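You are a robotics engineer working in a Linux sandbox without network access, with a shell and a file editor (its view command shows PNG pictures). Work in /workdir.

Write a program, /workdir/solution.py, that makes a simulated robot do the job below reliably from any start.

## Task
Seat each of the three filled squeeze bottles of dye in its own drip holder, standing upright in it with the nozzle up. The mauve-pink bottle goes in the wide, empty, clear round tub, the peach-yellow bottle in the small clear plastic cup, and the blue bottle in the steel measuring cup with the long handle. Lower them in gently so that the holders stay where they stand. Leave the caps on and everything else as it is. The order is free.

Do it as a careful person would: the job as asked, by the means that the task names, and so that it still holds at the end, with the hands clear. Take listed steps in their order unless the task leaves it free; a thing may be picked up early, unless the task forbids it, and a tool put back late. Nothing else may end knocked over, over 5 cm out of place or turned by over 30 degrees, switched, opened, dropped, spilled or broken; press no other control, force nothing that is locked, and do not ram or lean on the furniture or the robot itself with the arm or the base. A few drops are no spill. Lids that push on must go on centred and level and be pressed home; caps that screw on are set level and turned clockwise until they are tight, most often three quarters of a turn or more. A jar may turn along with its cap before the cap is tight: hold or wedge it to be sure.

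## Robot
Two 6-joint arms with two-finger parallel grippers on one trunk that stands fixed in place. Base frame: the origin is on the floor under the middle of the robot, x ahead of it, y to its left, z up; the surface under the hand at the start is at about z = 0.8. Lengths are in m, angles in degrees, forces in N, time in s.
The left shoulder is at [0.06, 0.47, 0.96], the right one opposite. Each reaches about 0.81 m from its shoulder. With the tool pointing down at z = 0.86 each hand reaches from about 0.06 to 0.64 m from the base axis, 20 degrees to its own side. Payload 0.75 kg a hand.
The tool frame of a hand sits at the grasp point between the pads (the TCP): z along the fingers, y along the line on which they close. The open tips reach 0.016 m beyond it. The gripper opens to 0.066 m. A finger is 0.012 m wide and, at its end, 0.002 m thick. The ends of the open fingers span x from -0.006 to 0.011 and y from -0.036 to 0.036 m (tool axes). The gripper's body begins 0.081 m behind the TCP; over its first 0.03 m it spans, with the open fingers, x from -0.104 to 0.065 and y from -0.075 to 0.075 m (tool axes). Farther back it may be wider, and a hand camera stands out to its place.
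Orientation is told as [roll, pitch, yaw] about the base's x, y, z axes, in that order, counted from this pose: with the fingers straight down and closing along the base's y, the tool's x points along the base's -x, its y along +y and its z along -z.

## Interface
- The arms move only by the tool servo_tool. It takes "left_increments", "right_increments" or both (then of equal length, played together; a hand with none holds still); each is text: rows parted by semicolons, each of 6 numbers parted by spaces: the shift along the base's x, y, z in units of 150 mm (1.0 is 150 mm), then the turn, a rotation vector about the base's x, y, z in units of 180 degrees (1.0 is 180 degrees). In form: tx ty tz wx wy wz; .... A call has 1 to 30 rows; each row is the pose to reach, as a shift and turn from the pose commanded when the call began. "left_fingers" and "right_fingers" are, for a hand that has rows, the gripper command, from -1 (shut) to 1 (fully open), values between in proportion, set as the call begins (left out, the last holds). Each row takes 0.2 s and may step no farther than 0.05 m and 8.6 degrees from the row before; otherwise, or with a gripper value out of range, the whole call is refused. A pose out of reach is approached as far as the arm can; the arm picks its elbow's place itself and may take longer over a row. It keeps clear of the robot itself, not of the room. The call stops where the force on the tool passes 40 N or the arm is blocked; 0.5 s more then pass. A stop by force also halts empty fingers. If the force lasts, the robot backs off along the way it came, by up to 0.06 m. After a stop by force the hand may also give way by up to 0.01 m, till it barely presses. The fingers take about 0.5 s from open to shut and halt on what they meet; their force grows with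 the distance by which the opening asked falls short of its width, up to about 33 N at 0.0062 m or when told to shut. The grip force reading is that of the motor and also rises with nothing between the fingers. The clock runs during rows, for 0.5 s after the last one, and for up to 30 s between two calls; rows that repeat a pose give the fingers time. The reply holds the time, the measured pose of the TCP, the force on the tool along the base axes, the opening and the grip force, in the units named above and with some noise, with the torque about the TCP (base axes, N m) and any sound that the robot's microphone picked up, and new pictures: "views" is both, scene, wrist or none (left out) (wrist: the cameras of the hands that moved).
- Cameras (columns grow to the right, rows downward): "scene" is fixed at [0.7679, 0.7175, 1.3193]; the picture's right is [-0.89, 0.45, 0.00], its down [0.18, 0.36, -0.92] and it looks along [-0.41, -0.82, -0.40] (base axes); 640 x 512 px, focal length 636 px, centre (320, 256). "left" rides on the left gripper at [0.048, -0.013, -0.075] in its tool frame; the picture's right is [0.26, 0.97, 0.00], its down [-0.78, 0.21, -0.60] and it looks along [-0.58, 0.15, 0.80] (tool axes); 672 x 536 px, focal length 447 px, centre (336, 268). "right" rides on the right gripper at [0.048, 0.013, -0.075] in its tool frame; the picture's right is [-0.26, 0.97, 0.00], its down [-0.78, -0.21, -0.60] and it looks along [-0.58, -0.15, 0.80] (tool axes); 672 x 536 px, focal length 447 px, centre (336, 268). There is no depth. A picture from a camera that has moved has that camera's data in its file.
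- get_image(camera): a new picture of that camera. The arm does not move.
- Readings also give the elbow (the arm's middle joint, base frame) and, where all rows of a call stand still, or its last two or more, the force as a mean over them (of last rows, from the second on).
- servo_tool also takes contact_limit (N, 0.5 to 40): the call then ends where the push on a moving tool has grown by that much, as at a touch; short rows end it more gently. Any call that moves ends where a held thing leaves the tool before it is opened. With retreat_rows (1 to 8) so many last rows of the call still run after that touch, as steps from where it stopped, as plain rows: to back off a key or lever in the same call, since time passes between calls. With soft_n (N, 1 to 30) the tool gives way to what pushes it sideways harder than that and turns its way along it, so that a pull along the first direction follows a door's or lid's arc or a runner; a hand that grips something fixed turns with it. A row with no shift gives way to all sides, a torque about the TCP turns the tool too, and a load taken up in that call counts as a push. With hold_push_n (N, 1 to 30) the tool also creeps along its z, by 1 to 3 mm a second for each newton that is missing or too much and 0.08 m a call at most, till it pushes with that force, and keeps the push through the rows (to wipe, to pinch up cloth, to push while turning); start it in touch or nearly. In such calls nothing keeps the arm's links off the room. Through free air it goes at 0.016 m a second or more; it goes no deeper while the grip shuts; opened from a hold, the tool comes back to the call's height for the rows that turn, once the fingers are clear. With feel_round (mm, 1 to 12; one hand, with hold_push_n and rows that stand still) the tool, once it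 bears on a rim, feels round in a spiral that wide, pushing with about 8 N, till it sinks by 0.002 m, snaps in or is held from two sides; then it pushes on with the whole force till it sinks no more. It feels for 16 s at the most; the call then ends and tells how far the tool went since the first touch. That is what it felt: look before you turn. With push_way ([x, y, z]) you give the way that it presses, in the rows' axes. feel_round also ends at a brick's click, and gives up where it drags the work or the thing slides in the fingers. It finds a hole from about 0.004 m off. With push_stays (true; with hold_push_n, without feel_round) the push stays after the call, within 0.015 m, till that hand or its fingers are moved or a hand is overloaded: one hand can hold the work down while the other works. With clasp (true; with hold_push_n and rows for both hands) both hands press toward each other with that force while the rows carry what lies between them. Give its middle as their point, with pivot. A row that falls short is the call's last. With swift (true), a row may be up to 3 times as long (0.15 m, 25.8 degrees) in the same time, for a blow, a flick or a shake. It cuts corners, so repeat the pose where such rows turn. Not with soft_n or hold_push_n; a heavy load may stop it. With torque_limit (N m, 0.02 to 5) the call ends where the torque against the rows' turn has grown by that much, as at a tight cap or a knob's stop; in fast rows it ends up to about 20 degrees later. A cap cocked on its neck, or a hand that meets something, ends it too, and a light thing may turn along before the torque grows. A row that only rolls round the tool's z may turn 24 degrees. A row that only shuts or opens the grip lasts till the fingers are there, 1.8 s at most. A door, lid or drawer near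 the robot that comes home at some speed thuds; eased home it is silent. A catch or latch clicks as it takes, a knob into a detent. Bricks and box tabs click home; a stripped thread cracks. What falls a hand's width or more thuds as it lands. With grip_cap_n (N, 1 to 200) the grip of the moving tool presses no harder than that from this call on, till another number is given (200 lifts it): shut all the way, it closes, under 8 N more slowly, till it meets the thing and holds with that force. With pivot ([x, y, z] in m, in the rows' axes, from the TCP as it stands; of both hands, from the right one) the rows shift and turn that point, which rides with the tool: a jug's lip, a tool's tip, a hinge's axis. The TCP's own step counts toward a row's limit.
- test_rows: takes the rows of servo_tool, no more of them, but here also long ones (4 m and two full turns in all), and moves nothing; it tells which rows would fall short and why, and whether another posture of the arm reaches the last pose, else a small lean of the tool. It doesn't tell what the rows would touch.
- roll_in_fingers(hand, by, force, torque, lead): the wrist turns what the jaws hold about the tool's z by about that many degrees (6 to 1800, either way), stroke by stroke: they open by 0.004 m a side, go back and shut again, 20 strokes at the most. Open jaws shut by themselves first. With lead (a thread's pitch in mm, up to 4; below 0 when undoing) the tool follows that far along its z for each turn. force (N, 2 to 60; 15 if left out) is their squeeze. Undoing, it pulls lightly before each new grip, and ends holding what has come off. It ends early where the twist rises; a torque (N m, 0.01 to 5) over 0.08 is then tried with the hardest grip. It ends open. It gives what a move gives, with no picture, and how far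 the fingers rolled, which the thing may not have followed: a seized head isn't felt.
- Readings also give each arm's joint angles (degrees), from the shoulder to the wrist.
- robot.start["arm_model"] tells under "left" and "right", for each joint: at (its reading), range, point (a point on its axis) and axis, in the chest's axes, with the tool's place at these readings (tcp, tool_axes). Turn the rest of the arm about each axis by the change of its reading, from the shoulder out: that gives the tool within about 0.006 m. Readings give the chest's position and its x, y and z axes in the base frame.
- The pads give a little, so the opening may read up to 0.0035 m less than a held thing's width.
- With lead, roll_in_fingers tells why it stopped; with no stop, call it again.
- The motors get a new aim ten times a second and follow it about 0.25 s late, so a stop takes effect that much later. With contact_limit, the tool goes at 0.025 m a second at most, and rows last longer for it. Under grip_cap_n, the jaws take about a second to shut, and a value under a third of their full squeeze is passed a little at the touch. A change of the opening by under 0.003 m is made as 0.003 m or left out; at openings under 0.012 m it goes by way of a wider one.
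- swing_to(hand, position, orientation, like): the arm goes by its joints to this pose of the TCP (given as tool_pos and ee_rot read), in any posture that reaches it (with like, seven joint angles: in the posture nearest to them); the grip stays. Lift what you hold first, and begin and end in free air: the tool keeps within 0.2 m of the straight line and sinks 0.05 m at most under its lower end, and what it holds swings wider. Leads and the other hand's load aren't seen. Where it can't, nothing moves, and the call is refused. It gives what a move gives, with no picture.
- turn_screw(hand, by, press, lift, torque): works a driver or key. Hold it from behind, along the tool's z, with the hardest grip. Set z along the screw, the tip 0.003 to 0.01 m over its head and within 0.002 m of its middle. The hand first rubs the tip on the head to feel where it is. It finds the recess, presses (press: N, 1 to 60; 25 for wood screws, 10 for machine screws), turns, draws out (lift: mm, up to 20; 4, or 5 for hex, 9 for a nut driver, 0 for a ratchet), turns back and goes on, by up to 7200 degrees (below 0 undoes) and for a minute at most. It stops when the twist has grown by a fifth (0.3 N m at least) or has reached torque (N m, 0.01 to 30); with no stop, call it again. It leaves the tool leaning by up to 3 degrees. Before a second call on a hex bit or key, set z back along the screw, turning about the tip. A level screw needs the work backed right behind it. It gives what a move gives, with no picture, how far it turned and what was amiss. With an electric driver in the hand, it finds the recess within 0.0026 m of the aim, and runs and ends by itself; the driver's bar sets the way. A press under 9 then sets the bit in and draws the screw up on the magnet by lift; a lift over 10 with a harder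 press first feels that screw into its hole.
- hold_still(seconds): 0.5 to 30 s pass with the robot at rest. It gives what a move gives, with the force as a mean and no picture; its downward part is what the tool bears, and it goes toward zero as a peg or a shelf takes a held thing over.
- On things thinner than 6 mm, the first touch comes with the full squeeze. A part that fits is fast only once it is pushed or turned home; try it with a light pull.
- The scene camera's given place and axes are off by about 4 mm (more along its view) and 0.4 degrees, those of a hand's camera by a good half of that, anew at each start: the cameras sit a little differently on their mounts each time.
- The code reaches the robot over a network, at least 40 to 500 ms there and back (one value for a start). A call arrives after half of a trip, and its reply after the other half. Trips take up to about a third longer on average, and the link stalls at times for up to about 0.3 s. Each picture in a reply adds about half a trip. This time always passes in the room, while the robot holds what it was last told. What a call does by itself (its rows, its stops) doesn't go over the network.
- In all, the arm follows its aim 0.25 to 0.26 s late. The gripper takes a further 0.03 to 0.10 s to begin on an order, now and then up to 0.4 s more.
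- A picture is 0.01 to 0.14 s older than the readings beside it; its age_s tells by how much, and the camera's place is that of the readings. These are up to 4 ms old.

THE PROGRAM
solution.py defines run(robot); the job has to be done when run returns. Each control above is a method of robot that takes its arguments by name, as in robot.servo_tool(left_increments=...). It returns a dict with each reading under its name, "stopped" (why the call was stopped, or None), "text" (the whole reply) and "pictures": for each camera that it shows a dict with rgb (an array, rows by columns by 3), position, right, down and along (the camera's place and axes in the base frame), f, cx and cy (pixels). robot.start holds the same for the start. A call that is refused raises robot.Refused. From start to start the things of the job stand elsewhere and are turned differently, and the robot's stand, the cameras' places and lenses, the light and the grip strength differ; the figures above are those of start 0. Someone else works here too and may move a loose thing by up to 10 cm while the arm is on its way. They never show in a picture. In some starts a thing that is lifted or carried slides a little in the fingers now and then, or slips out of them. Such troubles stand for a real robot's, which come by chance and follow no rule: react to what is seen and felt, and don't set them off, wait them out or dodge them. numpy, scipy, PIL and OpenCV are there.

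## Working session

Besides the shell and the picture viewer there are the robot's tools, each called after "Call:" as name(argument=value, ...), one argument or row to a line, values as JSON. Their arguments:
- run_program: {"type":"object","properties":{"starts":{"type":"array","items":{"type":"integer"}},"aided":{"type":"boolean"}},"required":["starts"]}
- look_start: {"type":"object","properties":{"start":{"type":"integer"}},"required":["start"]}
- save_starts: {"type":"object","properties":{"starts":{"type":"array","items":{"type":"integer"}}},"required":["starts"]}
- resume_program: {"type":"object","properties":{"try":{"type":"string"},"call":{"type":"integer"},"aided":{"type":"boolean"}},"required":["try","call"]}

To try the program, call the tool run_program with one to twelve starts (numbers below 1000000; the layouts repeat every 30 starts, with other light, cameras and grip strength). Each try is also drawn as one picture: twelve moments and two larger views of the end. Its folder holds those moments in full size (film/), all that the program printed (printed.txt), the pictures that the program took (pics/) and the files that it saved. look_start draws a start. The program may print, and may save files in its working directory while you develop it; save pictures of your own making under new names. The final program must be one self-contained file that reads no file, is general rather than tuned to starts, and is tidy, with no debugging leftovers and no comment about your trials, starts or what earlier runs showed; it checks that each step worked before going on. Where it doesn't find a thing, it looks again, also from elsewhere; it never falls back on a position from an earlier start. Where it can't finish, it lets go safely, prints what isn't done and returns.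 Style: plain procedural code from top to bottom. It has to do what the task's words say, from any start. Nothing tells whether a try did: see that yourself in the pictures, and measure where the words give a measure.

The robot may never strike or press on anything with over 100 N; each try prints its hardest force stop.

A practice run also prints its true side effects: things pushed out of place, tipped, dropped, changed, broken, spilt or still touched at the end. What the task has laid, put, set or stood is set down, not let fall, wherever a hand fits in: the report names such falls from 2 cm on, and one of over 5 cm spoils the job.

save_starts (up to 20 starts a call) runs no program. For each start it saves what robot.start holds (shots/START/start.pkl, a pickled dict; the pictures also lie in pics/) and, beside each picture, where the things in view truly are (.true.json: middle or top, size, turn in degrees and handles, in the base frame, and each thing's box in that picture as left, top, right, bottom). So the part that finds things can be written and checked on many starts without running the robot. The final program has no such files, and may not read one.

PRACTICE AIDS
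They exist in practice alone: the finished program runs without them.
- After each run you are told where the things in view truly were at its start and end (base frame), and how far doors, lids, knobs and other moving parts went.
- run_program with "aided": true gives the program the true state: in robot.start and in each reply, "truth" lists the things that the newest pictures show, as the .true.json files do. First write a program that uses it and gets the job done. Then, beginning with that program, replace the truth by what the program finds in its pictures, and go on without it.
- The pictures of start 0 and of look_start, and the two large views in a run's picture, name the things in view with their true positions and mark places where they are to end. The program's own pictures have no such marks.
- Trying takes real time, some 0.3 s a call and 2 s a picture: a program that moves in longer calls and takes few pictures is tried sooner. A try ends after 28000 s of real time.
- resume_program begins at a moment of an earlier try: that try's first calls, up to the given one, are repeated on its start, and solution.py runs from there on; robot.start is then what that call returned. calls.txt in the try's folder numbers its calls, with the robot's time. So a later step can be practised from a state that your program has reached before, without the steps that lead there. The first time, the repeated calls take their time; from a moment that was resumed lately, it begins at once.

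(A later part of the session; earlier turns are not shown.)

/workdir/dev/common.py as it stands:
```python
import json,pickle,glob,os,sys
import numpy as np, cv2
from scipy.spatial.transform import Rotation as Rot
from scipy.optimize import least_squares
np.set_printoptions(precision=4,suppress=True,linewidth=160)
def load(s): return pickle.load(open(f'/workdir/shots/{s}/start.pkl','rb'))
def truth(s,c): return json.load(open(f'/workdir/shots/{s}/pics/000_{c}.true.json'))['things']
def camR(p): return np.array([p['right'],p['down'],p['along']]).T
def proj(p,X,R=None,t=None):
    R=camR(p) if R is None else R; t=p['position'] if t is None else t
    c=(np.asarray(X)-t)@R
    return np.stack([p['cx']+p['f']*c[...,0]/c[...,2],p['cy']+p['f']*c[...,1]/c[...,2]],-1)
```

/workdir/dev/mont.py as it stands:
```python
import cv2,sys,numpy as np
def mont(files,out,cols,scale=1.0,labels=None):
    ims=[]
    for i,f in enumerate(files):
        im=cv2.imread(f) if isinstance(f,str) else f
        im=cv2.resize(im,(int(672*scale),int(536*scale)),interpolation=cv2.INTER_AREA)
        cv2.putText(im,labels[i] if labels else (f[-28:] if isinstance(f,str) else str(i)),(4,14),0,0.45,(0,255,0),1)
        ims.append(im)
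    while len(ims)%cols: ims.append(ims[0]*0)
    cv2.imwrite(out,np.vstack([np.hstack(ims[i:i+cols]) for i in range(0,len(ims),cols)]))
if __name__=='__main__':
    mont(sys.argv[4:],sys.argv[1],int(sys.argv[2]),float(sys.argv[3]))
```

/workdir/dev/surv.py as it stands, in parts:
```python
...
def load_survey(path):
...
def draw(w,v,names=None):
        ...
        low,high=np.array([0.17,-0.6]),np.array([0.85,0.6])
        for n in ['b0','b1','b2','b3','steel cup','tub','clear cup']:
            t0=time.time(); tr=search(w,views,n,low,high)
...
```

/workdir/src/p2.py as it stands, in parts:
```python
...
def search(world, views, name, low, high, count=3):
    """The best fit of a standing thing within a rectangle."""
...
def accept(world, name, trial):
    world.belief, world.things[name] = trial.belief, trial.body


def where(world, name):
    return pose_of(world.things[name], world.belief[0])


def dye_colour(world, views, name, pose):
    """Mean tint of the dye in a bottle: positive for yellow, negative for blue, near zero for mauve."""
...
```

View /workdir/view/surv9.png

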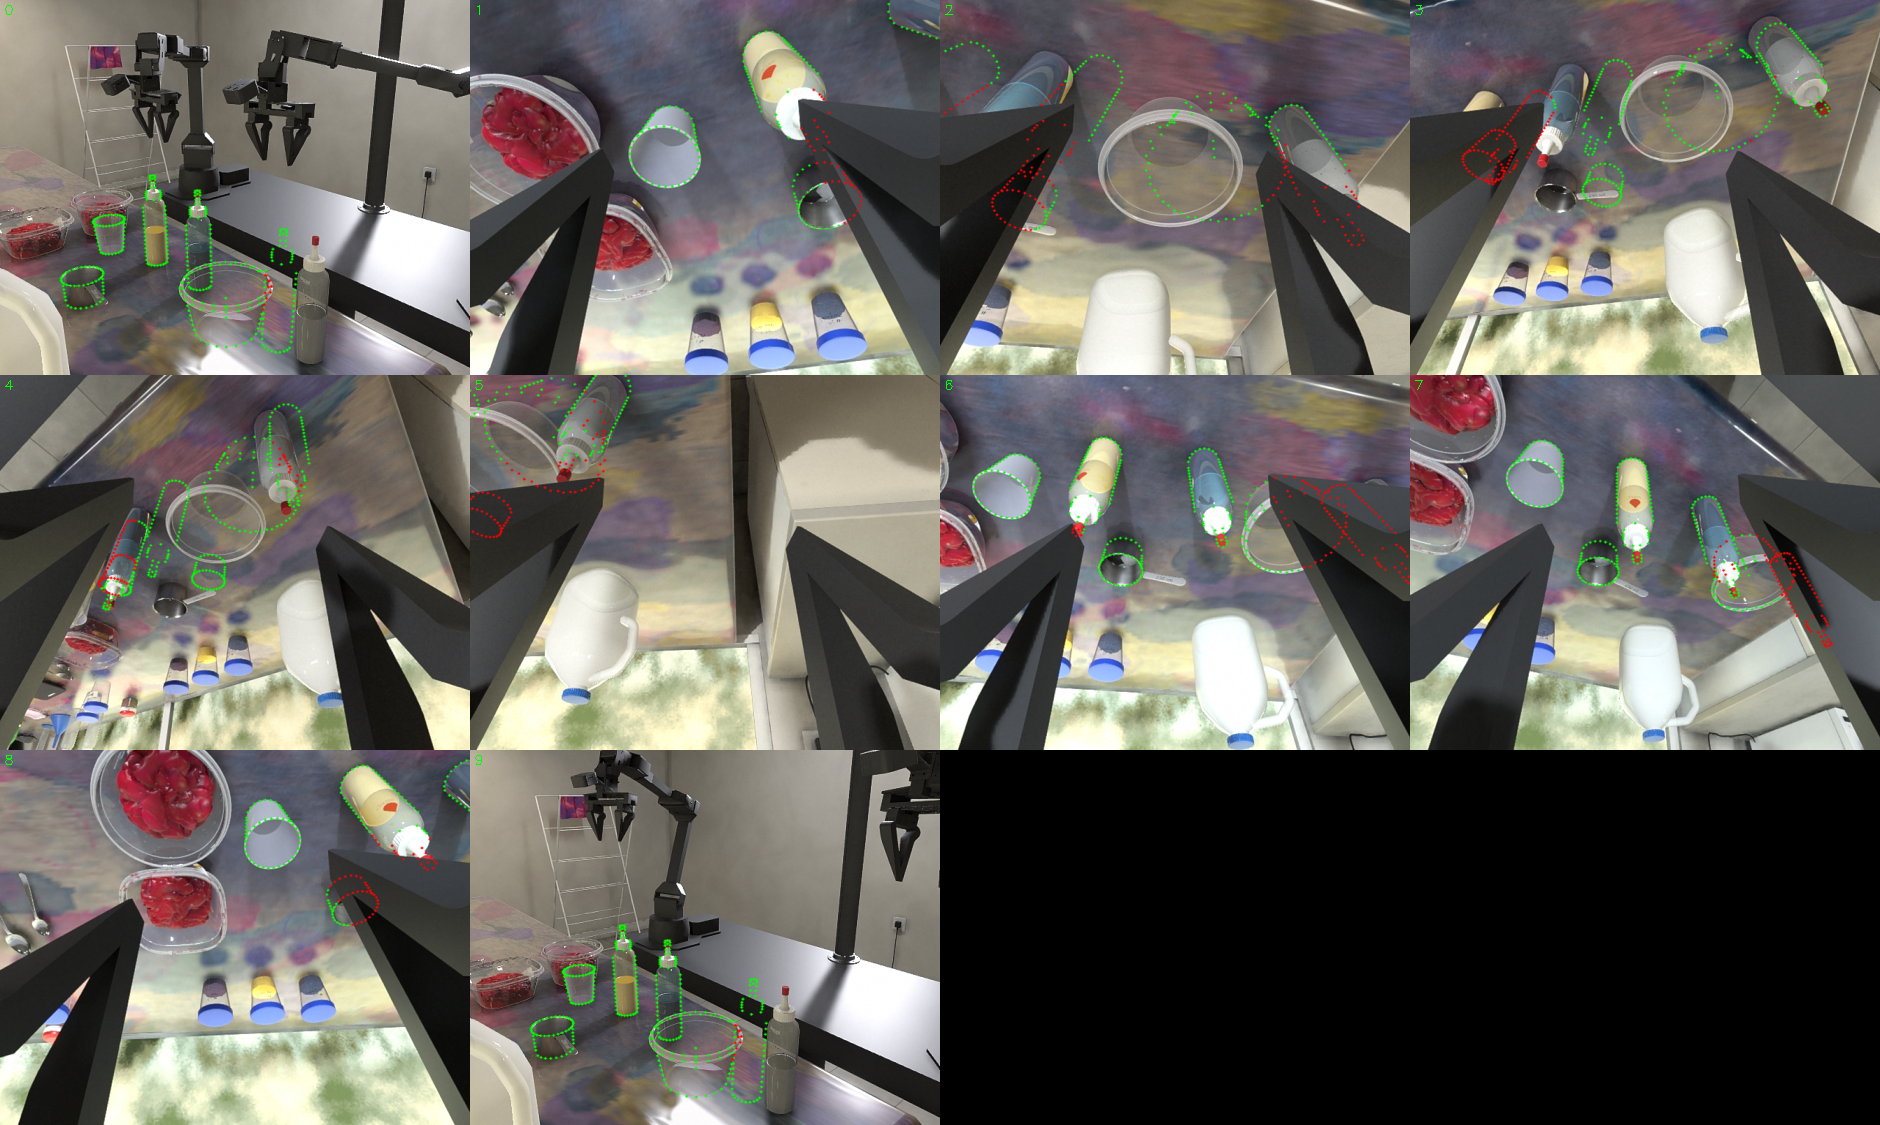

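```bash
cd /workdir && sed -i "s/for n in \['b0','b1','b2','b3','steel cup','tub','clear cup'\]:/for n in ['clear cup','tub','steel cup','b0','b1','b2']:/" dev/surv.py && python3 dev/surv.py 004 0 1 2 3 4 5 6 7 8 9 | cut -c1-150
```

```text
start 0
  clear cup  val 2.95 share 5.0 ratio 0.59 n 5  clear cup      err [-3.2  8.5] col 0.00  t 2.0
  tub        val 2.71 share 5.0 ratio 0.55 n 8  tub            err [0.1 3. ] col 0.00  t 2.5
  steel cup  val 2.96 share 7.0 ratio 0.42 n 7  steel cup      err [-1.1  3.8] col 0.00  t 1.4
  b0         val 3.35 share 5.4 ratio 0.62 n 6  yellow bottle  err [-1.7  4.7] col 0.22  t 1.8
  b1         val 3.12 share 6.0 ratio 0.52 n 7  mauve bottle   err [-0.9  3.4] col 0.03  t 1.8
  b2         val 2.00 share 4.0 ratio 0.50 n 5  blue bottle    err [-0.6  4. ] col -0.08  t 1.7
  final {'clear cup': [-2.7, 3.3], 'tub': [-1.1, 2.1], 'steel cup': [-1.4, 3.1], 'b0': [-1.9, 4.4], 'b1': [-0.9, 3.5], 'b2': [-0.6, 4.0]}
start 1
  clear cup  val 3.82 share 6.6 ratio 0.58 n 8  clear cup      err [-2.4  4.9] col 0.00  t 2.2
  tub        val 1.87 share 4.4 ratio 0.42 n 6  tub            err [0.5 1.6] col 0.00  t 2.4
  steel cup  val 1.92 share 7.0 ratio 0.28 n 8  steel cup      err [0.4 1.9] col 0.00  t 1.6
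  b0         val 2.93 share 6.3 ratio 0.47 n 7  mauve bottle   err [0.7 1.1] col 0.09  t 1.9
  b1         val 2.93 share 5.2 ratio 0.56 n 6  yellow bottle  err [0.4 1. ] col 0.31  t 1.7
  b2         val 2.72 share 6.1 ratio 0.45 n 8  blue bottle    err [0.9 1.2] col -0.02  t 1.6
  final {'clear cup': [0.1, 1.1], 'tub': [1.2, 0.8], 'steel cup': [0.7, 1.6], 'b0': [0.8, 1.0], 'b1': [0.2, 1.1], 'b2': [0.9, 1.2]}
start 2
  clear cup  val 2.59 share 5.0 ratio 0.52 n 5  clear cup      err [ 0.3 -3. ] col 0.00  t 2.0
  tub        val 2.98 share 5.5 ratio 0.54 n 8  tub            err [ 2.5 -2. ] col 0.00  t 2.4
  steel cup  val 2.57 share 7.5 ratio 0.34 n 8  steel cup      err [ 2.8 -1.7] col 0.00  t 1.4
  b0         val 3.49 share 5.7 ratio 0.61 n 7  yellow bottle  err [ 1.3 -0.2] col 0.23  t 1.9
  b1         val 2.83 share 5.3 ratio 0.54 n 6  mauve bottle   err [ 2.  -0.3] col 0.03  t 1.8
  b2         val 2.47 share 5.1 ratio 0.48 n 7  blue bottle    err [ 1.7 -0.5] col -0.11  t 1.8
  final {'clear cup': [1.0, -1.0], 'tub': [1.9, -1.6], 'steel cup': [2.5, -1.6], 'b0': [1.4, -0.3], 'b1': [2.2, -0.5], 'b2': [1.7, -0.5]}
start 3
  clear cup  val 3.25 share 5.3 ratio 0.61 n 6  clear cup      err [ 0.1 -5.5] col 0.00  t 2.0
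  tub        val 1.54 share 4.9 ratio 0.31 n 5  tub            err [ 2.4 -3. ] col 0.00  t 2.3
  steel cup  val 2.68 share 6.6 ratio 0.40 n 7  steel cup      err [-0.3 -2.9] col 0.00  t 1.4
  b0         val 3.29 share 5.5 ratio 0.60 n 6  yellow bottle  err [-1.9 -0.5] col 0.19  t 1.8
  b1         val 2.76 share 5.3 ratio 0.52 n 7  blue bottle    err [-1.6 -1.2] col -0.08  t 1.7
  b2         val 2.62 share 5.0 ratio 0.53 n 6  mauve bottle   err [ 0.6 -0.6] col 0.08  t 1.6
  final {'clear cup': [-2.3, -1.8], 'tub': [-0.1, -2.6], 'steel cup': [-0.9, -2.9], 'b0': [-2.3, -0.9], 'b1': [-1.8, -0.9], 'b2': [0.6, -0.6]}
start 4
  clear cup  val 3.97 share 6.9 ratio 0.58 n 7  clear cup      err [5.3 8.8] col 0.00  t 1.9
  tub        val 2.20 share 4.5 ratio 0.49 n 7  tub            err [3.1 0.9] col 0.00  t 2.3
  steel cup  val 2.44 share 6.2 ratio 0.39 n 7  steel cup      err [4.2 2.4] col 0.00  t 1.3
  b0         val 2.82 share 4.9 ratio 0.58 n 6  yellow bottle  err [6.3 1.3] col 0.23  t 1.6
  b1         val 2.01 share 4.1 ratio 0.49 n 5  blue bottle    err [5.8 0.7] col -0.09  t 1.7
  b2         val 1.92 share 4.0 ratio 0.48 n 5  mauve bottle   err [ 4.7 -0.1] col 0.04  t 1.5
  final {'clear cup': [6.1, 2.3], 'tub': [3.3, 0.3], 'steel cup': [5.0, 2.2], 'b0': [6.7, 1.5], 'b1': [5.7, 0.7], 'b2': [4.7, -0.1]}
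start 5
  clear cup  val 3.81 share 6.4 ratio 0.60 n 7  clear cup      err [-3.3  4.2] col 0.00  t 1.9
  tub        val 2.94 share 5.6 ratio 0.53 n 8  tub            err [-1.2  2.7] col 0.00  t 2.3
  steel cup  val 2.69 share 7.0 ratio 0.38 n 7  steel cup      err [-1.4  3.4] col 0.00  t 1.2
  b0         val 2.90 share 5.1 ratio 0.57 n 6  yellow bottle  err [-2.6  4.4] col 0.22  t 1.6
  b1         val 2.57 share 5.3 ratio 0.49 n 6  blue bottle    err [-0.2  3.8] col -0.15  t 1.7
  b2         val 2.19 share 5.1 ratio 0.43 n 6  mauve bottle   err [0.2 3.4] col -0.00  t 1.6
  final {'clear cup': [-0.1, 4.3], 'tub': [0.0, 3.4], 'steel cup': [0.3, 3.3], 'b0': [-2.1, 4.4], 'b1': [-0.0, 3.9], 'b2': [0.2, 3.4]}
start 6
  clear cup  val 2.98 share 5.6 ratio 0.53 n 6  clear cup      err [ 6.9 -5.1] col 0.00  t 2.0
  tub        val 1.76 share 4.8 ratio 0.37 n 7  tub            err [ 7.  -7.3] col 0.00  t 2.4
  steel cup  val 2.58 share 7.0 ratio 0.37 n 7  steel cup      err [ 7.7 -6.4] col 0.00  t 1.4
  b0         val 4.29 share 7.1 ratio 0.60 n 8  yellow bottle  err [ 6.9 -5.5] col 0.22  t 1.8
  b1         val 3.13 share 6.9 ratio 0.45 n 7  blue bottle    err [ 7.2 -6.6] col -0.10  t 1.7
  b2         val 2.54 share 5.3 ratio 0.48 n 6  mauve bottle   err [ 7.7 -6. ] col 0.03  t 1.6
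  final {'clear cup': [6.7, -6.0], 'tub': [7.2, -6.6], 'steel cup': [8.2, -6.3], 'b0': [7.2, -5.8], 'b1': [7.3, -6.8], 'b2': [7.7, -6.0]}
start 7
  clear cup  val 1.75 share 5.0 ratio 0.35 n 3  clear cup      err [0.8 2. ] col 0.00  t 2.0
  tub        val 1.88 share 5.4 ratio 0.35 n 8  tub            err [ 2.6 -4. ] col 0.00  t 2.6
  steel cup  val 2.01 share 6.0 ratio 0.34 n 6  steel cup      err [ 2.9 -1.9] col 0.00  t 1.5
  b0         val 2.94 share 6.2 ratio 0.47 n 7  mauve bottle   err [ 3.1 -1.4] col 0.02  t 1.8
  b1         val 2.89 share 4.9 ratio 0.59 n 6  yellow bottle  err [ 1.4 -1.9] col 0.21  t 1.8
  b2         val 2.77 share 6.5 ratio 0.43 n 7  blue bottle    err [ 2.9 -1.2] col -0.13  t 1.5
  final {'clear cup': [2.3, -2.6], 'tub': [3.1, -2.6], 'steel cup': [3.1, -2.8], 'b0': [3.6, -1.6], 'b1': [1.6, -2.2], 'b2': [2.9, -1.2]}
start 8
  clear cup  val 3.53 share 6.0 ratio 0.59 n 7  clear cup      err [ 2.6 -2.9] col 0.00  t 1.9
  tub        val 3.09 share 5.8 ratio 0.54 n 7  tub            err [2.4 0.3] col 0.00  t 2.2
  steel cup  val 2.57 share 7.0 ratio 0.37 n 8  steel cup      err [2.7 0.5] col 0.00  t 1.4
  b0         val 3.38 share 5.7 ratio 0.59 n 6  yellow bottle  err [3.5 0.8] col 0.21  t 1.7
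  b1         val 2.77 share 5.4 ratio 0.52 n 7  mauve bottle   err [0.8 0.4] col 0.02  t 1.7
  b2         val 2.74 share 5.3 ratio 0.52 n 6  blue bottle    err [2.4 1. ] col -0.12  t 1.7
  final {'clear cup': [2.1, 1.5], 'tub': [1.1, 0.4], 'steel cup': [2.7, 1.3], 'b0': [2.6, 1.3], 'b1': [0.5, 0.2], 'b2': [2.4, 1.0]}
start 9
  clear cup  val 3.89 share 7.0 ratio 0.56 n 6  clear cup      err [-3.8  8.3] col 0.00  t 2.0
  tub        val 2.78 share 5.4 ratio 0.52 n 8  tub            err [-2.4 -0.1] col 0.00  t 2.6
  steel cup  val 2.74 share 6.9 ratio 0.40 n 8  steel cup      err [-1.6  2. ] col 0.00  t 1.5
  b0         val 3.05 share 5.0 ratio 0.61 n 6  yellow bottle  err [-1.3  1.6] col 0.18  t 1.7
  b1         val 2.60 share 5.7 ratio 0.46 n 7  blue bottle    err [-1.4  0.9] col -0.11  t 1.7
  b2         val 2.31 share 5.0 ratio 0.46 n 6  mauve bottle   err [-1.6  1.1] col 0.03  t 1.6
  final {'clear cup': [-1.2, 2.3], 'tub': [-1.0, 1.0], 'steel cup': [-1.4, 1.8], 'b0': [-1.1, 1.8], 'b1': [-1.2, 1.1], 'b2': [-1.6, 1.1]}
```

Call:
run_program(
  starts=[10,11,12,13,14,15,16,17,18,19],
  aided=true,
)

```text
start 10: the program ran to its end; ended at 25 s after 21 calls; force stops 0; side effects: none; picture: runs/005_start10/film.png
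truly, at the start (base frame, m): yellow dye bottle middle [0.344, -0.287, 0.885], turned -55.0 degrees; clear mixing cup middle [0.554, -0.305, 0.84], turned -168.0 degrees; fuchsia dye bottle middle [0.474, 0.228, 0.885], turned -160.0 degrees; clean dye tub middle [0.547, 0.099, 0.846], turned -169.0 degrees; turquoise dye bottle middle [0.346, 0.035, 0.885], turned 43.0 degrees; measuring cup middle [0.535, -0.135, 0.826], turned -176.0 degrees; red nozzle tip middle [0.346, 0.035, 1.003], turned 43.0 degrees; nozzle cap middle [0.346, 0.035, 0.982], turned 43.0 degrees; red nozzle tip middle [0.344, -0.287, 1.003], turned -55.0 degrees; nozzle cap middle [0.344, -0.287, 0.982], turned -55.0 degrees; red nozzle tip middle [0.474, 0.228, 1.003], turned -160.0 degrees; nozzle cap middle [0.474, 0.228, 0.982], turned -160.0 degrees; round dye tub middle [0.446, -0.501, 0.846], turned -80.0 degrees; pink cloth bundle middle [0.446, -0.502, 0.834]
truly, at the end (base frame, m): yellow dye bottle middle [0.344, -0.287, 0.885], turned -55.0 degrees; clear mixing cup middle [0.554, -0.305, 0.84], turned -168.0 degrees; fuchsia dye bottle middle [0.474, 0.228, 0.885], turned -160.0 degrees; clean dye tub middle [0.547, 0.099, 0.846], turned -169.0 degrees; turquoise dye bottle middle [0.346, 0.035, 0.885], turned 43.0 degrees; measuring cup middle [0.535, -0.135, 0.826], turned -176.0 degrees; red nozzle tip middle [0.344, -0.287, 1.003], turned -55.0 degrees; nozzle cap middle [0.344, -0.287, 0.982], turned -55.0 degrees; red nozzle tip middle [0.474, 0.228, 1.003], turned -160.0 degrees; nozzle cap middle [0.474, 0.228, 0.982], turned -160.0 degrees; round dye tub middle [0.446, -0.501, 0.846], turned -80.0 degrees; pink cloth bundle middle [0.446, -0.502, 0.834]; red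 nozzle tip middle [0.346, 0.035, 1.003], turned 43.0 degrees; nozzle cap middle [0.346, 0.035, 0.982], turned 43.0 degrees

start 11: the program ran to its end; ended at 28 s after 21 calls; force stops 0; side effects: none; picture: runs/005_start11/film.png
truly, at the start (base frame, m): yellow dye bottle middle [0.344, -0.26, 0.885], turned -117.0 degrees; clear mixing cup middle [0.605, -0.255, 0.84], turned 88.0 degrees; fuchsia dye bottle middle [0.341, 0.242, 0.885], turned -9.0 degrees; clean dye tub middle [0.579, 0.24, 0.846], turned 14.0 degrees; turquoise dye bottle middle [0.382, 0.057, 0.885], turned 180.0 degrees; measuring cup middle [0.5, -0.117, 0.826], turned -46.0 degrees; red nozzle tip middle [0.341, 0.242, 1.003], turned -9.0 degrees; nozzle cap middle [0.341, 0.242, 0.982], turned -9.0 degrees; red nozzle tip middle [0.382, 0.057, 1.003], turned 180.0 degrees; red nozzle tip middle [0.344, -0.26, 1.003], turned -117.0 degrees; nozzle cap middle [0.382, 0.057, 0.982], turned 180.0 degrees; nozzle cap middle [0.344, -0.26, 0.982], turned -117.0 degrees; round dye tub middle [0.396, -0.501, 0.846], turned -80.0 degrees; pink cloth bundle middle [0.396, -0.502, 0.834]
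truly, at the end (base frame, m): yellow dye bottle middle [0.344, -0.26, 0.885], turned -117.0 degrees; clear mixing cup middle [0.605, -0.255, 0.84], turned 88.0 degrees; fuchsia dye bottle middle [0.341, 0.242, 0.885], turned -9.0 degrees; clean dye tub middle [0.579, 0.24, 0.846], turned 14.0 degrees; turquoise dye bottle middle [0.382, 0.057, 0.885], turned 180.0 degrees; measuring cup middle [0.5, -0.117, 0.826], turned -46.0 degrees; red nozzle tip middle [0.344, -0.26, 1.003], turned -117.0 degrees; red nozzle tip middle [0.341, 0.242, 1.003], turned -9.0 degrees; nozzle cap middle [0.344, -0.26, 0.982], turned -117.0 degrees; nozzle cap middle [0.341, 0.242, 0.982], turned -9.0 degrees; round dye tub middle [0.396, -0.501, 0.846], turned -80.0 degrees; pink cloth bundle middle [0.396, -0.502, 0.834]; red nozzle tip middle [0.382, 0.057, 1.003], turned 180.0 degrees; nozzle cap middle [0.382, 0.057, 0.982], turned 180.0 degrees

start 12: the program ran to its end; ended at 29 s after 21 calls; force stops 0; side effects: none; picture: runs/005_start12/film.png
truly, at the start (base frame, m): yellow dye bottle middle [0.439, -0.286, 0.885], turned -131.0 degrees; clear mixing cup middle [0.674, -0.32, 0.84], turned 83.0 degrees; fuchsia dye bottle middle [0.483, 0.11, 0.885], turned 136.0 degrees; clean dye tub middle [0.66, 0.141, 0.846], turned -106.0 degrees; turquoise dye bottle middle [0.56, -0.058, 0.885], turned -7.0 degrees; measuring cup middle [0.764, -0.154, 0.826], turned 5.0 degrees; red nozzle tip middle [0.439, -0.286, 1.003], turned -131.0 degrees; nozzle cap middle [0.439, -0.286, 0.982], turned -131.0 degrees; red nozzle tip middle [0.483, 0.11, 1.003], turned 136.0 degrees; nozzle cap middle [0.483, 0.11, 0.982], turned 136.0 degrees;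 red nozzle tip middle [0.56, -0.058, 1.003], turned -7.0 degrees; nozzle cap middle [0.56, -0.058, 0.982], turned -7.0 degrees; round dye tub middle [0.496, -0.501, 0.846], turned -80.0 degrees; pink cloth bundle middle [0.496, -0.502, 0.834]; square dye tub middle [0.681, -0.504, 0.838], turned -86.0 degrees; red cloth bundle middle [0.681, -0.505, 0.827]
truly, at the end (base frame, m): yellow dye bottle middle [0.439, -0.286, 0.885], turned -131.0 degrees; clear mixing cup middle [0.674, -0.32, 0.84], turned 83.0 degrees; fuchsia dye bottle middle [0.483, 0.11, 0.885], turned 136.0 degrees; clean dye tub middle [0.66, 0.141, 0.846], turned -106.0 degrees; turquoise dye bottle middle [0.56, -0.058, 0.885], turned -7.0 degrees; measuring cup middle [0.764, -0.154, 0.826], turned 5.0 degrees; red nozzle tip middle [0.439, -0.286, 1.003], turned -131.0 degrees; nozzle cap middle [0.439, -0.286, 0.982], turned -131.0 degrees; red nozzle tip middle [0.483, 0.11, 1.003], turned 136.0 degrees; nozzle cap middle [0.483, 0.11, 0.982], turned 136.0 degrees; round dye tub middle [0.496, -0.501, 0.846], turned -80.0 degrees; pink cloth bundle middle [0.496, -0.502, 0.834]

start 13: the program ran to its end; ended at 26 s after 21 calls; force stops 0; side effects: none; picture: runs/005_start13/film.png
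truly, at the start (base frame, m): yellow dye bottle middle [0.284, -0.196, 0.885], turned 24.0 degrees; clear mixing cup middle [0.498, -0.202, 0.84], turned 7.0 degrees; fuchsia dye bottle middle [0.386, 0.246, 0.885], turned 58.0 degrees; clean dye tub middle [0.574, 0.112, 0.846], turned -90.0 degrees; turquoise dye bottle middle [0.288, 0.115, 0.885], turned 43.0 degrees; measuring cup middle [0.426, -0.064, 0.826], turned 33.0 degrees; red nozzle tip middle [0.288, 0.115, 1.003], turned 43.0 degrees; nozzle cap middle [0.288, 0.115, 0.982], turned 43.0 degrees; red nozzle tip middle [0.284, -0.196, 1.003], turned 24.0 degrees; nozzle cap middle [0.284, -0.196, 0.982], turned 24.0 degrees; red nozzle tip middle [0.386, 0.246, 1.003], turned 58.0 degrees; nozzle cap middle [0.386, 0.246, 0.982], turned 58.0 degrees; round dye tub middle [0.396, -0.401, 0.846], turned -80.0 degrees; pink cloth bundle middle [0.396, -0.402, 0.834]
truly, at the end (base frame, m): yellow dye bottle middle [0.284, -0.196, 0.885], turned 24.0 degrees; clear mixing cup middle [0.498, -0.202, 0.84], turned 7.0 degrees; fuchsia dye bottle middle [0.386, 0.246, 0.885], turned 58.0 degrees; clean dye tub middle [0.574, 0.112, 0.846], turned -90.0 degrees; turquoise dye bottle middle [0.288, 0.115, 0.885], turned 43.0 degrees; measuring cup middle [0.426, -0.064, 0.826], turned 33.0 degrees; red nozzle tip middle [0.386, 0.246, 1.003], turned 58.0 degrees; red nozzle tip middle [0.284, -0.196, 1.003], turned 24.0 degrees; nozzle cap middle [0.386, 0.246, 0.982], turned 58.0 degrees; nozzle cap middle [0.284, -0.196, 0.982], turned 24.0 degrees; red nozzle tip middle [0.288, 0.115, 1.003], turned 43.0 degrees; nozzle cap middle [0.288, 0.115, 0.982], turned 43.0 degrees; round dye tub middle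 [0.396, -0.401, 0.846], turned -80.0 degrees; pink cloth bundle middle [0.396, -0.402, 0.834]

start 14: the program ran to its end; ended at 25 s after 21 calls; force stops 0; side effects: none; picture: runs/005_start14/film.png
truly, at the start (base frame, m): yellow dye bottle middle [0.462, -0.262, 0.885], turned 81.0 degrees; clear mixing cup middle [0.553, -0.274, 0.84], turned 163.0 degrees; fuchsia dye bottle middle [0.439, 0.243, 0.885], turned 54.0 degrees; clean dye tub middle [0.603, 0.261, 0.846], turned 161.0 degrees; turquoise dye bottle middle [0.32, -0.037, 0.885], turned -109.0 degrees; measuring cup middle [0.465, -0.069, 0.826], turned 65.0 degrees; red nozzle tip middle [0.32, -0.037, 1.003], turned -109.0 degrees; nozzle cap middle [0.32, -0.037, 0.982], turned -109.0 degrees; red nozzle tip middle [0.462, -0.262, 1.003], turned 81.0 degrees; red nozzle tip middle [0.439, 0.243, 1.003], turned 54.0 degrees; nozzle cap middle [0.462, -0.262, 0.982], turned 81.0 degrees; nozzle cap middle [0.439, 0.243, 0.982], turned 54.0 degrees; round dye tub middle [0.446, -0.451, 0.846], turned -80.0 degrees; pink cloth bundle middle [0.446, -0.452, 0.834]
truly, at the end (base frame, m): yellow dye bottle middle [0.462, -0.262, 0.885], turned 81.0 degrees; clear mixing cup middle [0.553, -0.274, 0.84], turned 163.0 degrees; fuchsia dye bottle middle [0.439, 0.243, 0.885], turned 54.0 degrees; clean dye tub middle [0.603, 0.261, 0.846], turned 161.0 degrees; turquoise dye bottle middle [0.32, -0.037, 0.885], turned -109.0 degrees; measuring cup middle [0.465, -0.069, 0.826], turned 65.0 degrees; red nozzle tip middle [0.439, 0.243, 1.003], turned 54.0 degrees; red nozzle tip middle [0.462, -0.262, 1.003], turned 81.0 degrees; nozzle cap middle [0.439, 0.243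, 0.982], turned 54.0 degrees; nozzle cap middle [0.462, -0.262, 0.982], turned 81.0 degrees; round dye tub middle [0.446, -0.451, 0.846], turned -80.0 degrees; pink cloth bundle middle [0.446, -0.452, 0.834]; red nozzle tip middle [0.32, -0.037, 1.003], turned -109.0 degrees; nozzle cap middle [0.32, -0.037, 0.982], turned -109.0 degrees

start 15: the program ran to its end; ended at 24 s after 21 calls; force stops 0; side effects: none; picture: runs/005_start15/film.png
truly, at the start (base frame, m): yellow dye bottle middle [0.435, -0.241, 0.885], turned 64.0 degrees; clear mixing cup middle [0.597, -0.317, 0.84], turned -56.0 degrees; fuchsia dye bottle middle [0.403, 0.122, 0.885], turned 147.0 degrees; clean dye tub middle [0.56, 0.093, 0.846], turned -126.0 degrees; turquoise dye bottle middle [0.399, 0.042, 0.885], turned 31.0 degrees; measuring cup middle [0.623, -0.135, 0.826], turned 6.0 degrees; red nozzle tip middle [0.399, 0.042, 1.003], turned 31.0 degrees; red nozzle tip middle [0.403, 0.122, 1.003], turned 147.0 degrees; nozzle cap middle [0.399, 0.042, 0.982], turned 31.0 degrees; red nozzle tip middle [0.435, -0.241, 1.003], turned 64.0 degrees; nozzle cap middle [0.403, 0.122, 0.982], turned 147.0 degrees; nozzle cap middle [0.435, -0.241, 0.982], turned 64.0 degrees; round dye tub middle [0.446, -0.501, 0.846], turned -80.0 degrees; pink cloth bundle middle [0.446, -0.502, 0.834]
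truly, at the end (base frame, m): yellow dye bottle middle [0.435, -0.241, 0.885], turned 64.0 degrees; clear mixing cup middle [0.597, -0.317, 0.84], turned -56.0 degrees; fuchsia dye bottle middle [0.403, 0.122, 0.885], turned 147.0 degrees; clean dye tub middle [0.56, 0.093, 0.846], turned -126.0 degrees; turquoise dye bottle middle [0.399, 0.042, 0.885], turned 31.0 degrees; measuring cup middle [0.623, -0.135, 0.826], turned 6.0 degrees; red nozzle tip middle [0.435, -0.241, 1.003], turned 64.0 degrees; nozzle cap middle [0.435, -0.241, 0.982], turned 64.0 degrees; red nozzle tip middle [0.403, 0.122, 1.003], turned 147.0 degrees; nozzle cap middle [0.403, 0.122, 0.982], turned 147.0 degrees; round dye tub middle [0.446, -0.501, 0.846], turned -80.0 degrees; pink cloth bundle middle [0.446, -0.502, 0.834]; red nozzle tip middle [0.399, 0.042, 1.003], turned 31.0 degrees; nozzle cap middle [0.399, 0.042, 0.982], turned 31.0 degrees

start 16: the program ran to its end; ended at 25 s after 21 calls; force stops 0; side effects: none; picture: runs/005_start16/film.png
truly, at the start (base frame, m): yellow dye bottle middle [0.396, -0.237, 0.885], turned 11.0 degrees; clear mixing cup middle [0.53, -0.236, 0.84], turned 134.0 degrees; fuchsia dye bottle middle [0.292, 0.355, 0.885], turned -109.0 degrees; clean dye tub middle [0.528, 0.308, 0.846], turned 16.0 degrees; turquoise dye bottle middle [0.337, 0.041, 0.885], turned -122.0 degrees; measuring cup middle [0.487, 0.01, 0.826], turned 76.0 degrees; red nozzle tip middle [0.337, 0.041, 1.003], turned -122.0 degrees; nozzle cap middle [0.337, 0.041, 0.982], turned -122.0 degrees; red nozzle tip middle [0.396, -0.237, 1.003], turned 11.0 degrees; red nozzle tip middle [0.292, 0.355, 1.003], turned -109.0 degrees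; nozzle cap middle [0.396, -0.237, 0.982], turned 11.0 degrees; nozzle cap middle [0.292, 0.355, 0.982], turned -109.0 degrees; round dye tub middle [0.396, -0.401, 0.846], turned -80.0 degrees; pink cloth bundle middle [0.396, -0.402, 0.834]
truly, at the end (base frame, m): yellow dye bottle middle [0.396, -0.237, 0.885], turned 11.0 degrees; clear mixing cup middle [0.53, -0.236, 0.84], turned 134.0 degrees; fuchsia dye bottle middle [0.292, 0.355, 0.885], turned -109.0 degrees; clean dye tub middle [0.528, 0.308, 0.846], turned 16.0 degrees; turquoise dye bottle middle [0.337, 0.041, 0.885], turned -122.0 degrees; measuring cup middle [0.487, 0.01, 0.826], turned 76.0 degrees; red nozzle tip middle [0.292, 0.355, 1.003], turned -109.0 degrees; nozzle cap middle [0.292, 0.355, 0.982], turned -109.0 degrees; red nozzle tip middle [0.396, -0.237, 1.003], turned 11.0 degrees; nozzle cap middle [0.396, -0.237, 0.982], turned 11.0 degrees; round dye tub middle [0.396, -0.401, 0.846], turned -80.0 degrees; pink cloth bundle middle [0.396, -0.402, 0.834]; red nozzle tip middle [0.337, 0.041, 1.003], turned -122.0 degrees; nozzle cap middle [0.337, 0.041, 0.982], turned -122.0 degrees

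start 17: the program ran to its end; ended at 25 s after 21 calls; force stops 0; side effects: none; picture: runs/005_start17/film.png
truly, at the start (base frame, m): yellow dye bottle middle [0.536, -0.293, 0.885], turned 73.0 degrees; clear mixing cup middle [0.651, -0.359, 0.84], turned -5.0 degrees; fuchsia dye bottle middle [0.452, 0.277, 0.885], turned -135.0 degrees; clean dye tub middle [0.577, 0.224, 0.846], turned -180.0 degrees; turquoise dye bottle middle [0.343, 0.071, 0.885], turned 133.0 degrees; measuring cup middle [0.487, -0.152, 0.826], turned -87.0 degrees; red nozzle tip middle [0.343, 0.071, 1.003], turned 133.0 degrees; nozzle cap middle [0.343, 0.071, 0.982], turned 133.0 degrees; red nozzle tip middle [0.452, 0.277, 1.003], turned -135.0 degrees; nozzle cap middle [0.452, 0.277, 0.982], turned -135.0 degrees; round dye tub middle [0.446, -0.501, 0.846], turned -80.0 degrees; pink cloth bundle middle [0.446, -0.502, 0.834]
truly, at the end (base frame, m): yellow dye bottle middle [0.536, -0.293, 0.885], turned 73.0 degrees; clear mixing cup middle [0.651, -0.359, 0.84], turned -5.0 degrees; fuchsia dye bottle middle [0.452, 0.277, 0.885], turned -135.0 degrees; clean dye tub middle [0.577, 0.224, 0.846], turned -180.0 degrees; turquoise dye bottle middle [0.343, 0.071, 0.885], turned 133.0 degrees; measuring cup middle [0.487, -0.152, 0.826], turned -87.0 degrees; red nozzle tip middle [0.452, 0.277, 1.003], turned -135.0 degrees; nozzle cap middle [0.452, 0.277, 0.982], turned -135.0 degrees; red nozzle tip middle [0.536, -0.293, 1.003], turned 73.0 degrees; nozzle cap middle [0.536, -0.293, 0.982], turned 73.0 degrees; red nozzle tip middle [0.343, 0.071, 1.003], turned 133.0 degrees; round dye tub middle [0.446, -0.501, 0.846], turned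 -80.0 degrees; nozzle cap middle [0.343, 0.071, 0.982], turned 133.0 degrees; pink cloth bundle middle [0.446, -0.502, 0.834]

start 18: the program ran to its end; ended at 31 s after 21 calls; force stops 0; side effects: none; picture: runs/005_start18/film.png
truly, at the start (base frame, m): yellow dye bottle middle [0.375, -0.104, 0.885], turned 165.0 degrees; clear mixing cup middle [0.639, -0.145, 0.84], turned -11.0 degrees; fuchsia dye bottle middle [0.377, 0.224, 0.885], turned -28.0 degrees; clean dye tub middle [0.573, 0.331, 0.846], turned 70.0 degrees; turquoise dye bottle middle [0.326, 0.131, 0.885], turned -138.0 degrees; measuring cup middle [0.513, -0.032, 0.826], turned -82.0 degrees; red nozzle tip middle [0.377, 0.224, 1.003], turned -28.0 degrees; nozzle cap middle [0.377, 0.224, 0.982], turned -28.0 degrees; red nozzle tip middle [0.375, -0.104, 1.003], turned 165.0 degrees; red nozzle tip middle [0.326, 0.131, 1.003], turned -138.0 degrees; nozzle cap middle [0.375, -0.104, 0.982], turned 165.0 degrees; nozzle cap middle [0.326, 0.131, 0.982], turned -138.0 degrees; round dye tub middle [0.446, -0.401, 0.846], turned -80.0 degrees; pink cloth bundle middle [0.446, -0.402, 0.834]
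truly, at the end (base frame, m): yellow dye bottle middle [0.375, -0.104, 0.885], turned 165.0 degrees; clear mixing cup middle [0.639, -0.145, 0.84], turned -11.0 degrees; fuchsia dye bottle middle [0.377, 0.224, 0.885], turned -28.0 degrees; clean dye tub middle [0.573, 0.331, 0.846], turned 70.0 degrees; turquoise dye bottle middle [0.326, 0.131, 0.885], turned -138.0 degrees; measuring cup middle [0.513, -0.032, 0.826], turned -82.0 degrees; red nozzle tip middle [0.377, 0.224, 1.003], turned -28.0 degrees; nozzle cap middle [0.377, 0.224, 0.982], turned -28.0 degrees; red nozzle tip middle [0.326, 0.131, 1.003], turned -138.0 degrees; nozzle cap middle [0.326, 0.131, 0.982], turned -138.0 degrees; red nozzle tip middle [0.375, -0.104, 1.003], turned 165.0 degrees; nozzle cap middle [0.375, -0.104, 0.982], turned 165.0 degrees; round dye tub middle [0.446, -0.401, 0.846], turned -80.0 degrees; pink cloth bundle middle [0.446, -0.402, 0.834]

start 19: the program ran to its end; ended at 31 s after 21 calls; force stops 0; side effects: none; picture: runs/005_start19/film.png
truly, at the start (base frame, m): yellow dye bottle middle [0.322, -0.215, 0.885], turned -29.0 degrees; clear mixing cup middle [0.694, -0.138, 0.84], turned -21.0 degrees; fuchsia dye bottle middle [0.345, 0.368, 0.885], turned 155.0 degrees; clean dye tub middle [0.566, 0.159, 0.846], turned 151.0 degrees; turquoise dye bottle middle [0.43, -0.01, 0.885], turned -35.0 degrees; measuring cup middle [0.445, -0.106, 0.826], turned 176.0 degrees; red nozzle tip middle [0.322, -0.215, 1.003], turned -29.0 degrees; nozzle cap middle [0.322, -0.215, 0.982], turned -29.0 degrees; red nozzle tip middle [0.43, -0.01, 1.003], turned -35.0 degrees; nozzle cap middle [0.43, -0.01, 0.982], turned -35.0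 degrees; red nozzle tip middle [0.345, 0.368, 1.003], turned 155.0 degrees; nozzle cap middle [0.345, 0.368, 0.982], turned 155.0 degrees; round dye tub middle [0.446, -0.401, 0.846], turned -80.0 degrees; pink cloth bundle middle [0.446, -0.402, 0.834]
truly, at the end (base frame, m): yellow dye bottle middle [0.322, -0.215, 0.885], turned -29.0 degrees; clear mixing cup middle [0.694, -0.138, 0.84], turned -21.0 degrees; fuchsia dye bottle middle [0.345, 0.368, 0.885], turned 155.0 degrees; clean dye tub middle [0.566, 0.159, 0.846], turned 151.0 degrees; turquoise dye bottle middle [0.43, -0.01, 0.885], turned -35.0 degrees; measuring cup middle [0.445, -0.106, 0.826], turned 176.0 degrees; red nozzle tip middle [0.345, 0.368, 1.003], turned 155.0 degrees; nozzle cap middle [0.345, 0.368, 0.982], turned 155.0 degrees; red nozzle tip middle [0.322, -0.215, 1.003], turned -29.0 degrees; nozzle cap middle [0.322, -0.215, 0.982], turned -29.0 degrees; round dye tub middle [0.446, -0.401, 0.846], turned -80.0 degrees; pink cloth bundle middle [0.446, -0.402, 0.834]; red nozzle tip middle [0.43, -0.01, 1.003], turned -35.0 degrees
```

```bash
cd /workdir && cat > dev/surv2.py <<'EOF'
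from surv import *
import mont
for a in sys.argv[1:]:
    s=int(a); w,views,T,LOG=load_survey(f'/workdir/runs/{"004" if s<10 else "005"}_start{s}/log.pkl')
    low,high=np.array([0.17,-0.6]),np.array([0.85,0.6]); out=[]
    for n in ['clear cup','tub','steel cup','b0','b1','b2']:
        tr=search(w,views,n,low,high); accept(w,n,tr); out.append((n,tr))
    txt=''
    for n,tr in out:
        p=where(w,n); near=min(T,key=lambda k:np.linalg.norm(T[k]-p[0][:2]))
        txt+=' | %s %.1f/%.2f %s'%(near[:6] if near==n or n[0]=='b' else '!!'+near,tr.value,tr.value/max(tr.share,.01),np.round((p[0][:2]-T[near])*1000).astype(int))+(' c%.2f'%dye_colour(w,views,n,p) if n[0]=='b' else '')
    print(s,txt,flush=True)
    mont.mont([draw(w,v) for v in views],f'/workdir/view/surv{s}.png',4,0.7)
EOF
cd dev && (python3 surv2.py 10 11 12 13 14 > /tmp/a.txt & python3 surv2.py 15 16 17 18 19 > /tmp/b.txt; wait; cat /tmp/a.txt /tmp/b.txt)
```

```text
10  | clear  4.0/0.63 [-1 -3] | tub 2.9/0.50 [ 2 -3] | steel  2.9/0.38 [ 1 -3] | yellow 3.4/0.59 [-1 -1] c0.20 | blue b 3.0/0.48 [ 2 -1] c-0.16 | mauve  2.6/0.48 [ 3 -2] c-0.03
11  | clear  3.2/0.53 [ 1 -2] | tub 2.5/0.49 [ 3 -2] | steel  2.7/0.38 [ 3 -1] | yellow 3.1/0.58 [ 2 -1] c0.22 | blue b 2.7/0.48 [ 3 -1] c-0.12 | mauve  2.6/0.49 [ 3 -1] c0.01
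12  | clear  2.7/0.54 [-2  7] | tub 2.7/0.45 [-3  7] | steel  2.2/0.32 [-2  8] | mauve  3.5/0.50 [-3  7] c0.01 | yellow 2.9/0.58 [-2  7] c0.19 | blue b 2.7/0.43 [-3  7] c-0.11
13  | clear  3.9/0.63 [0 1] | tub 2.4/0.48 [0 1] | steel  3.0/0.40 [0 2] | yellow 2.9/0.56 [0 2] c0.27 | mauve  2.5/0.50 [0 2] c0.06 | blue b 2.3/0.46 [1 2] c-0.08
14  | clear  2.8/0.46 [ 3 -4] | tub 1.7/0.34 [ 4 -4] | steel  2.4/0.39 [ 3 -4] | yellow 3.6/0.61 [ 2 -4] c0.19 | mauve  3.3/0.53 [ 5 -3] c-0.01 | blue b 2.6/0.52 [ 4 -3] c-0.15
15  | clear  3.5/0.57 [ 6 -1] | tub 2.9/0.50 [ 7 -1] | steel  2.7/0.38 [ 6 -1] | blue b 3.7/0.50 [7 0] c-0.12 | yellow 3.6/0.62 [6 0] c0.23 | mauve  3.1/0.52 [6 0] c0.02
16  | clear  3.4/0.55 [-1 -2] | tub 2.5/0.50 [ 2 -2] | steel  2.3/0.35 [ 1 -1] | yellow 2.9/0.56 [-1 -1] c0.26 | blue b 2.4/0.46 [1 0] c-0.07 | mauve  1.2/0.49 [3 0] c0.07
17  | clear  2.3/0.49 [-5 -2] | tub 0.9/0.16 [-12  -5] | steel  1.5/0.24 [-8 -3] | yellow 1.9/0.44 [-6 -3] c0.21 | mauve  0.9/0.20 [-11  -5] c0.07 | blue b 0.4/0.14 [-161  113] c0.07
18  | clear  3.7/0.48 [1 0] | tub 2.4/0.46 [2 0] | steel  2.5/0.37 [1 1] | yellow 3.6/0.59 [1 1] c0.20 | mauve  3.0/0.53 [2 1] c0.04 | blue b 2.2/0.51 [2 1] c-0.10
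19  | clear  3.8/0.48 [2 0] | tub 2.8/0.51 [1 0] | steel  2.4/0.36 [2 0] | yellow 3.2/0.59 [1 0] c0.26 | blue b 2.9/0.47 [1 0] c-0.09 | mauve  2.0/0.52 [1 1] c0.03
```

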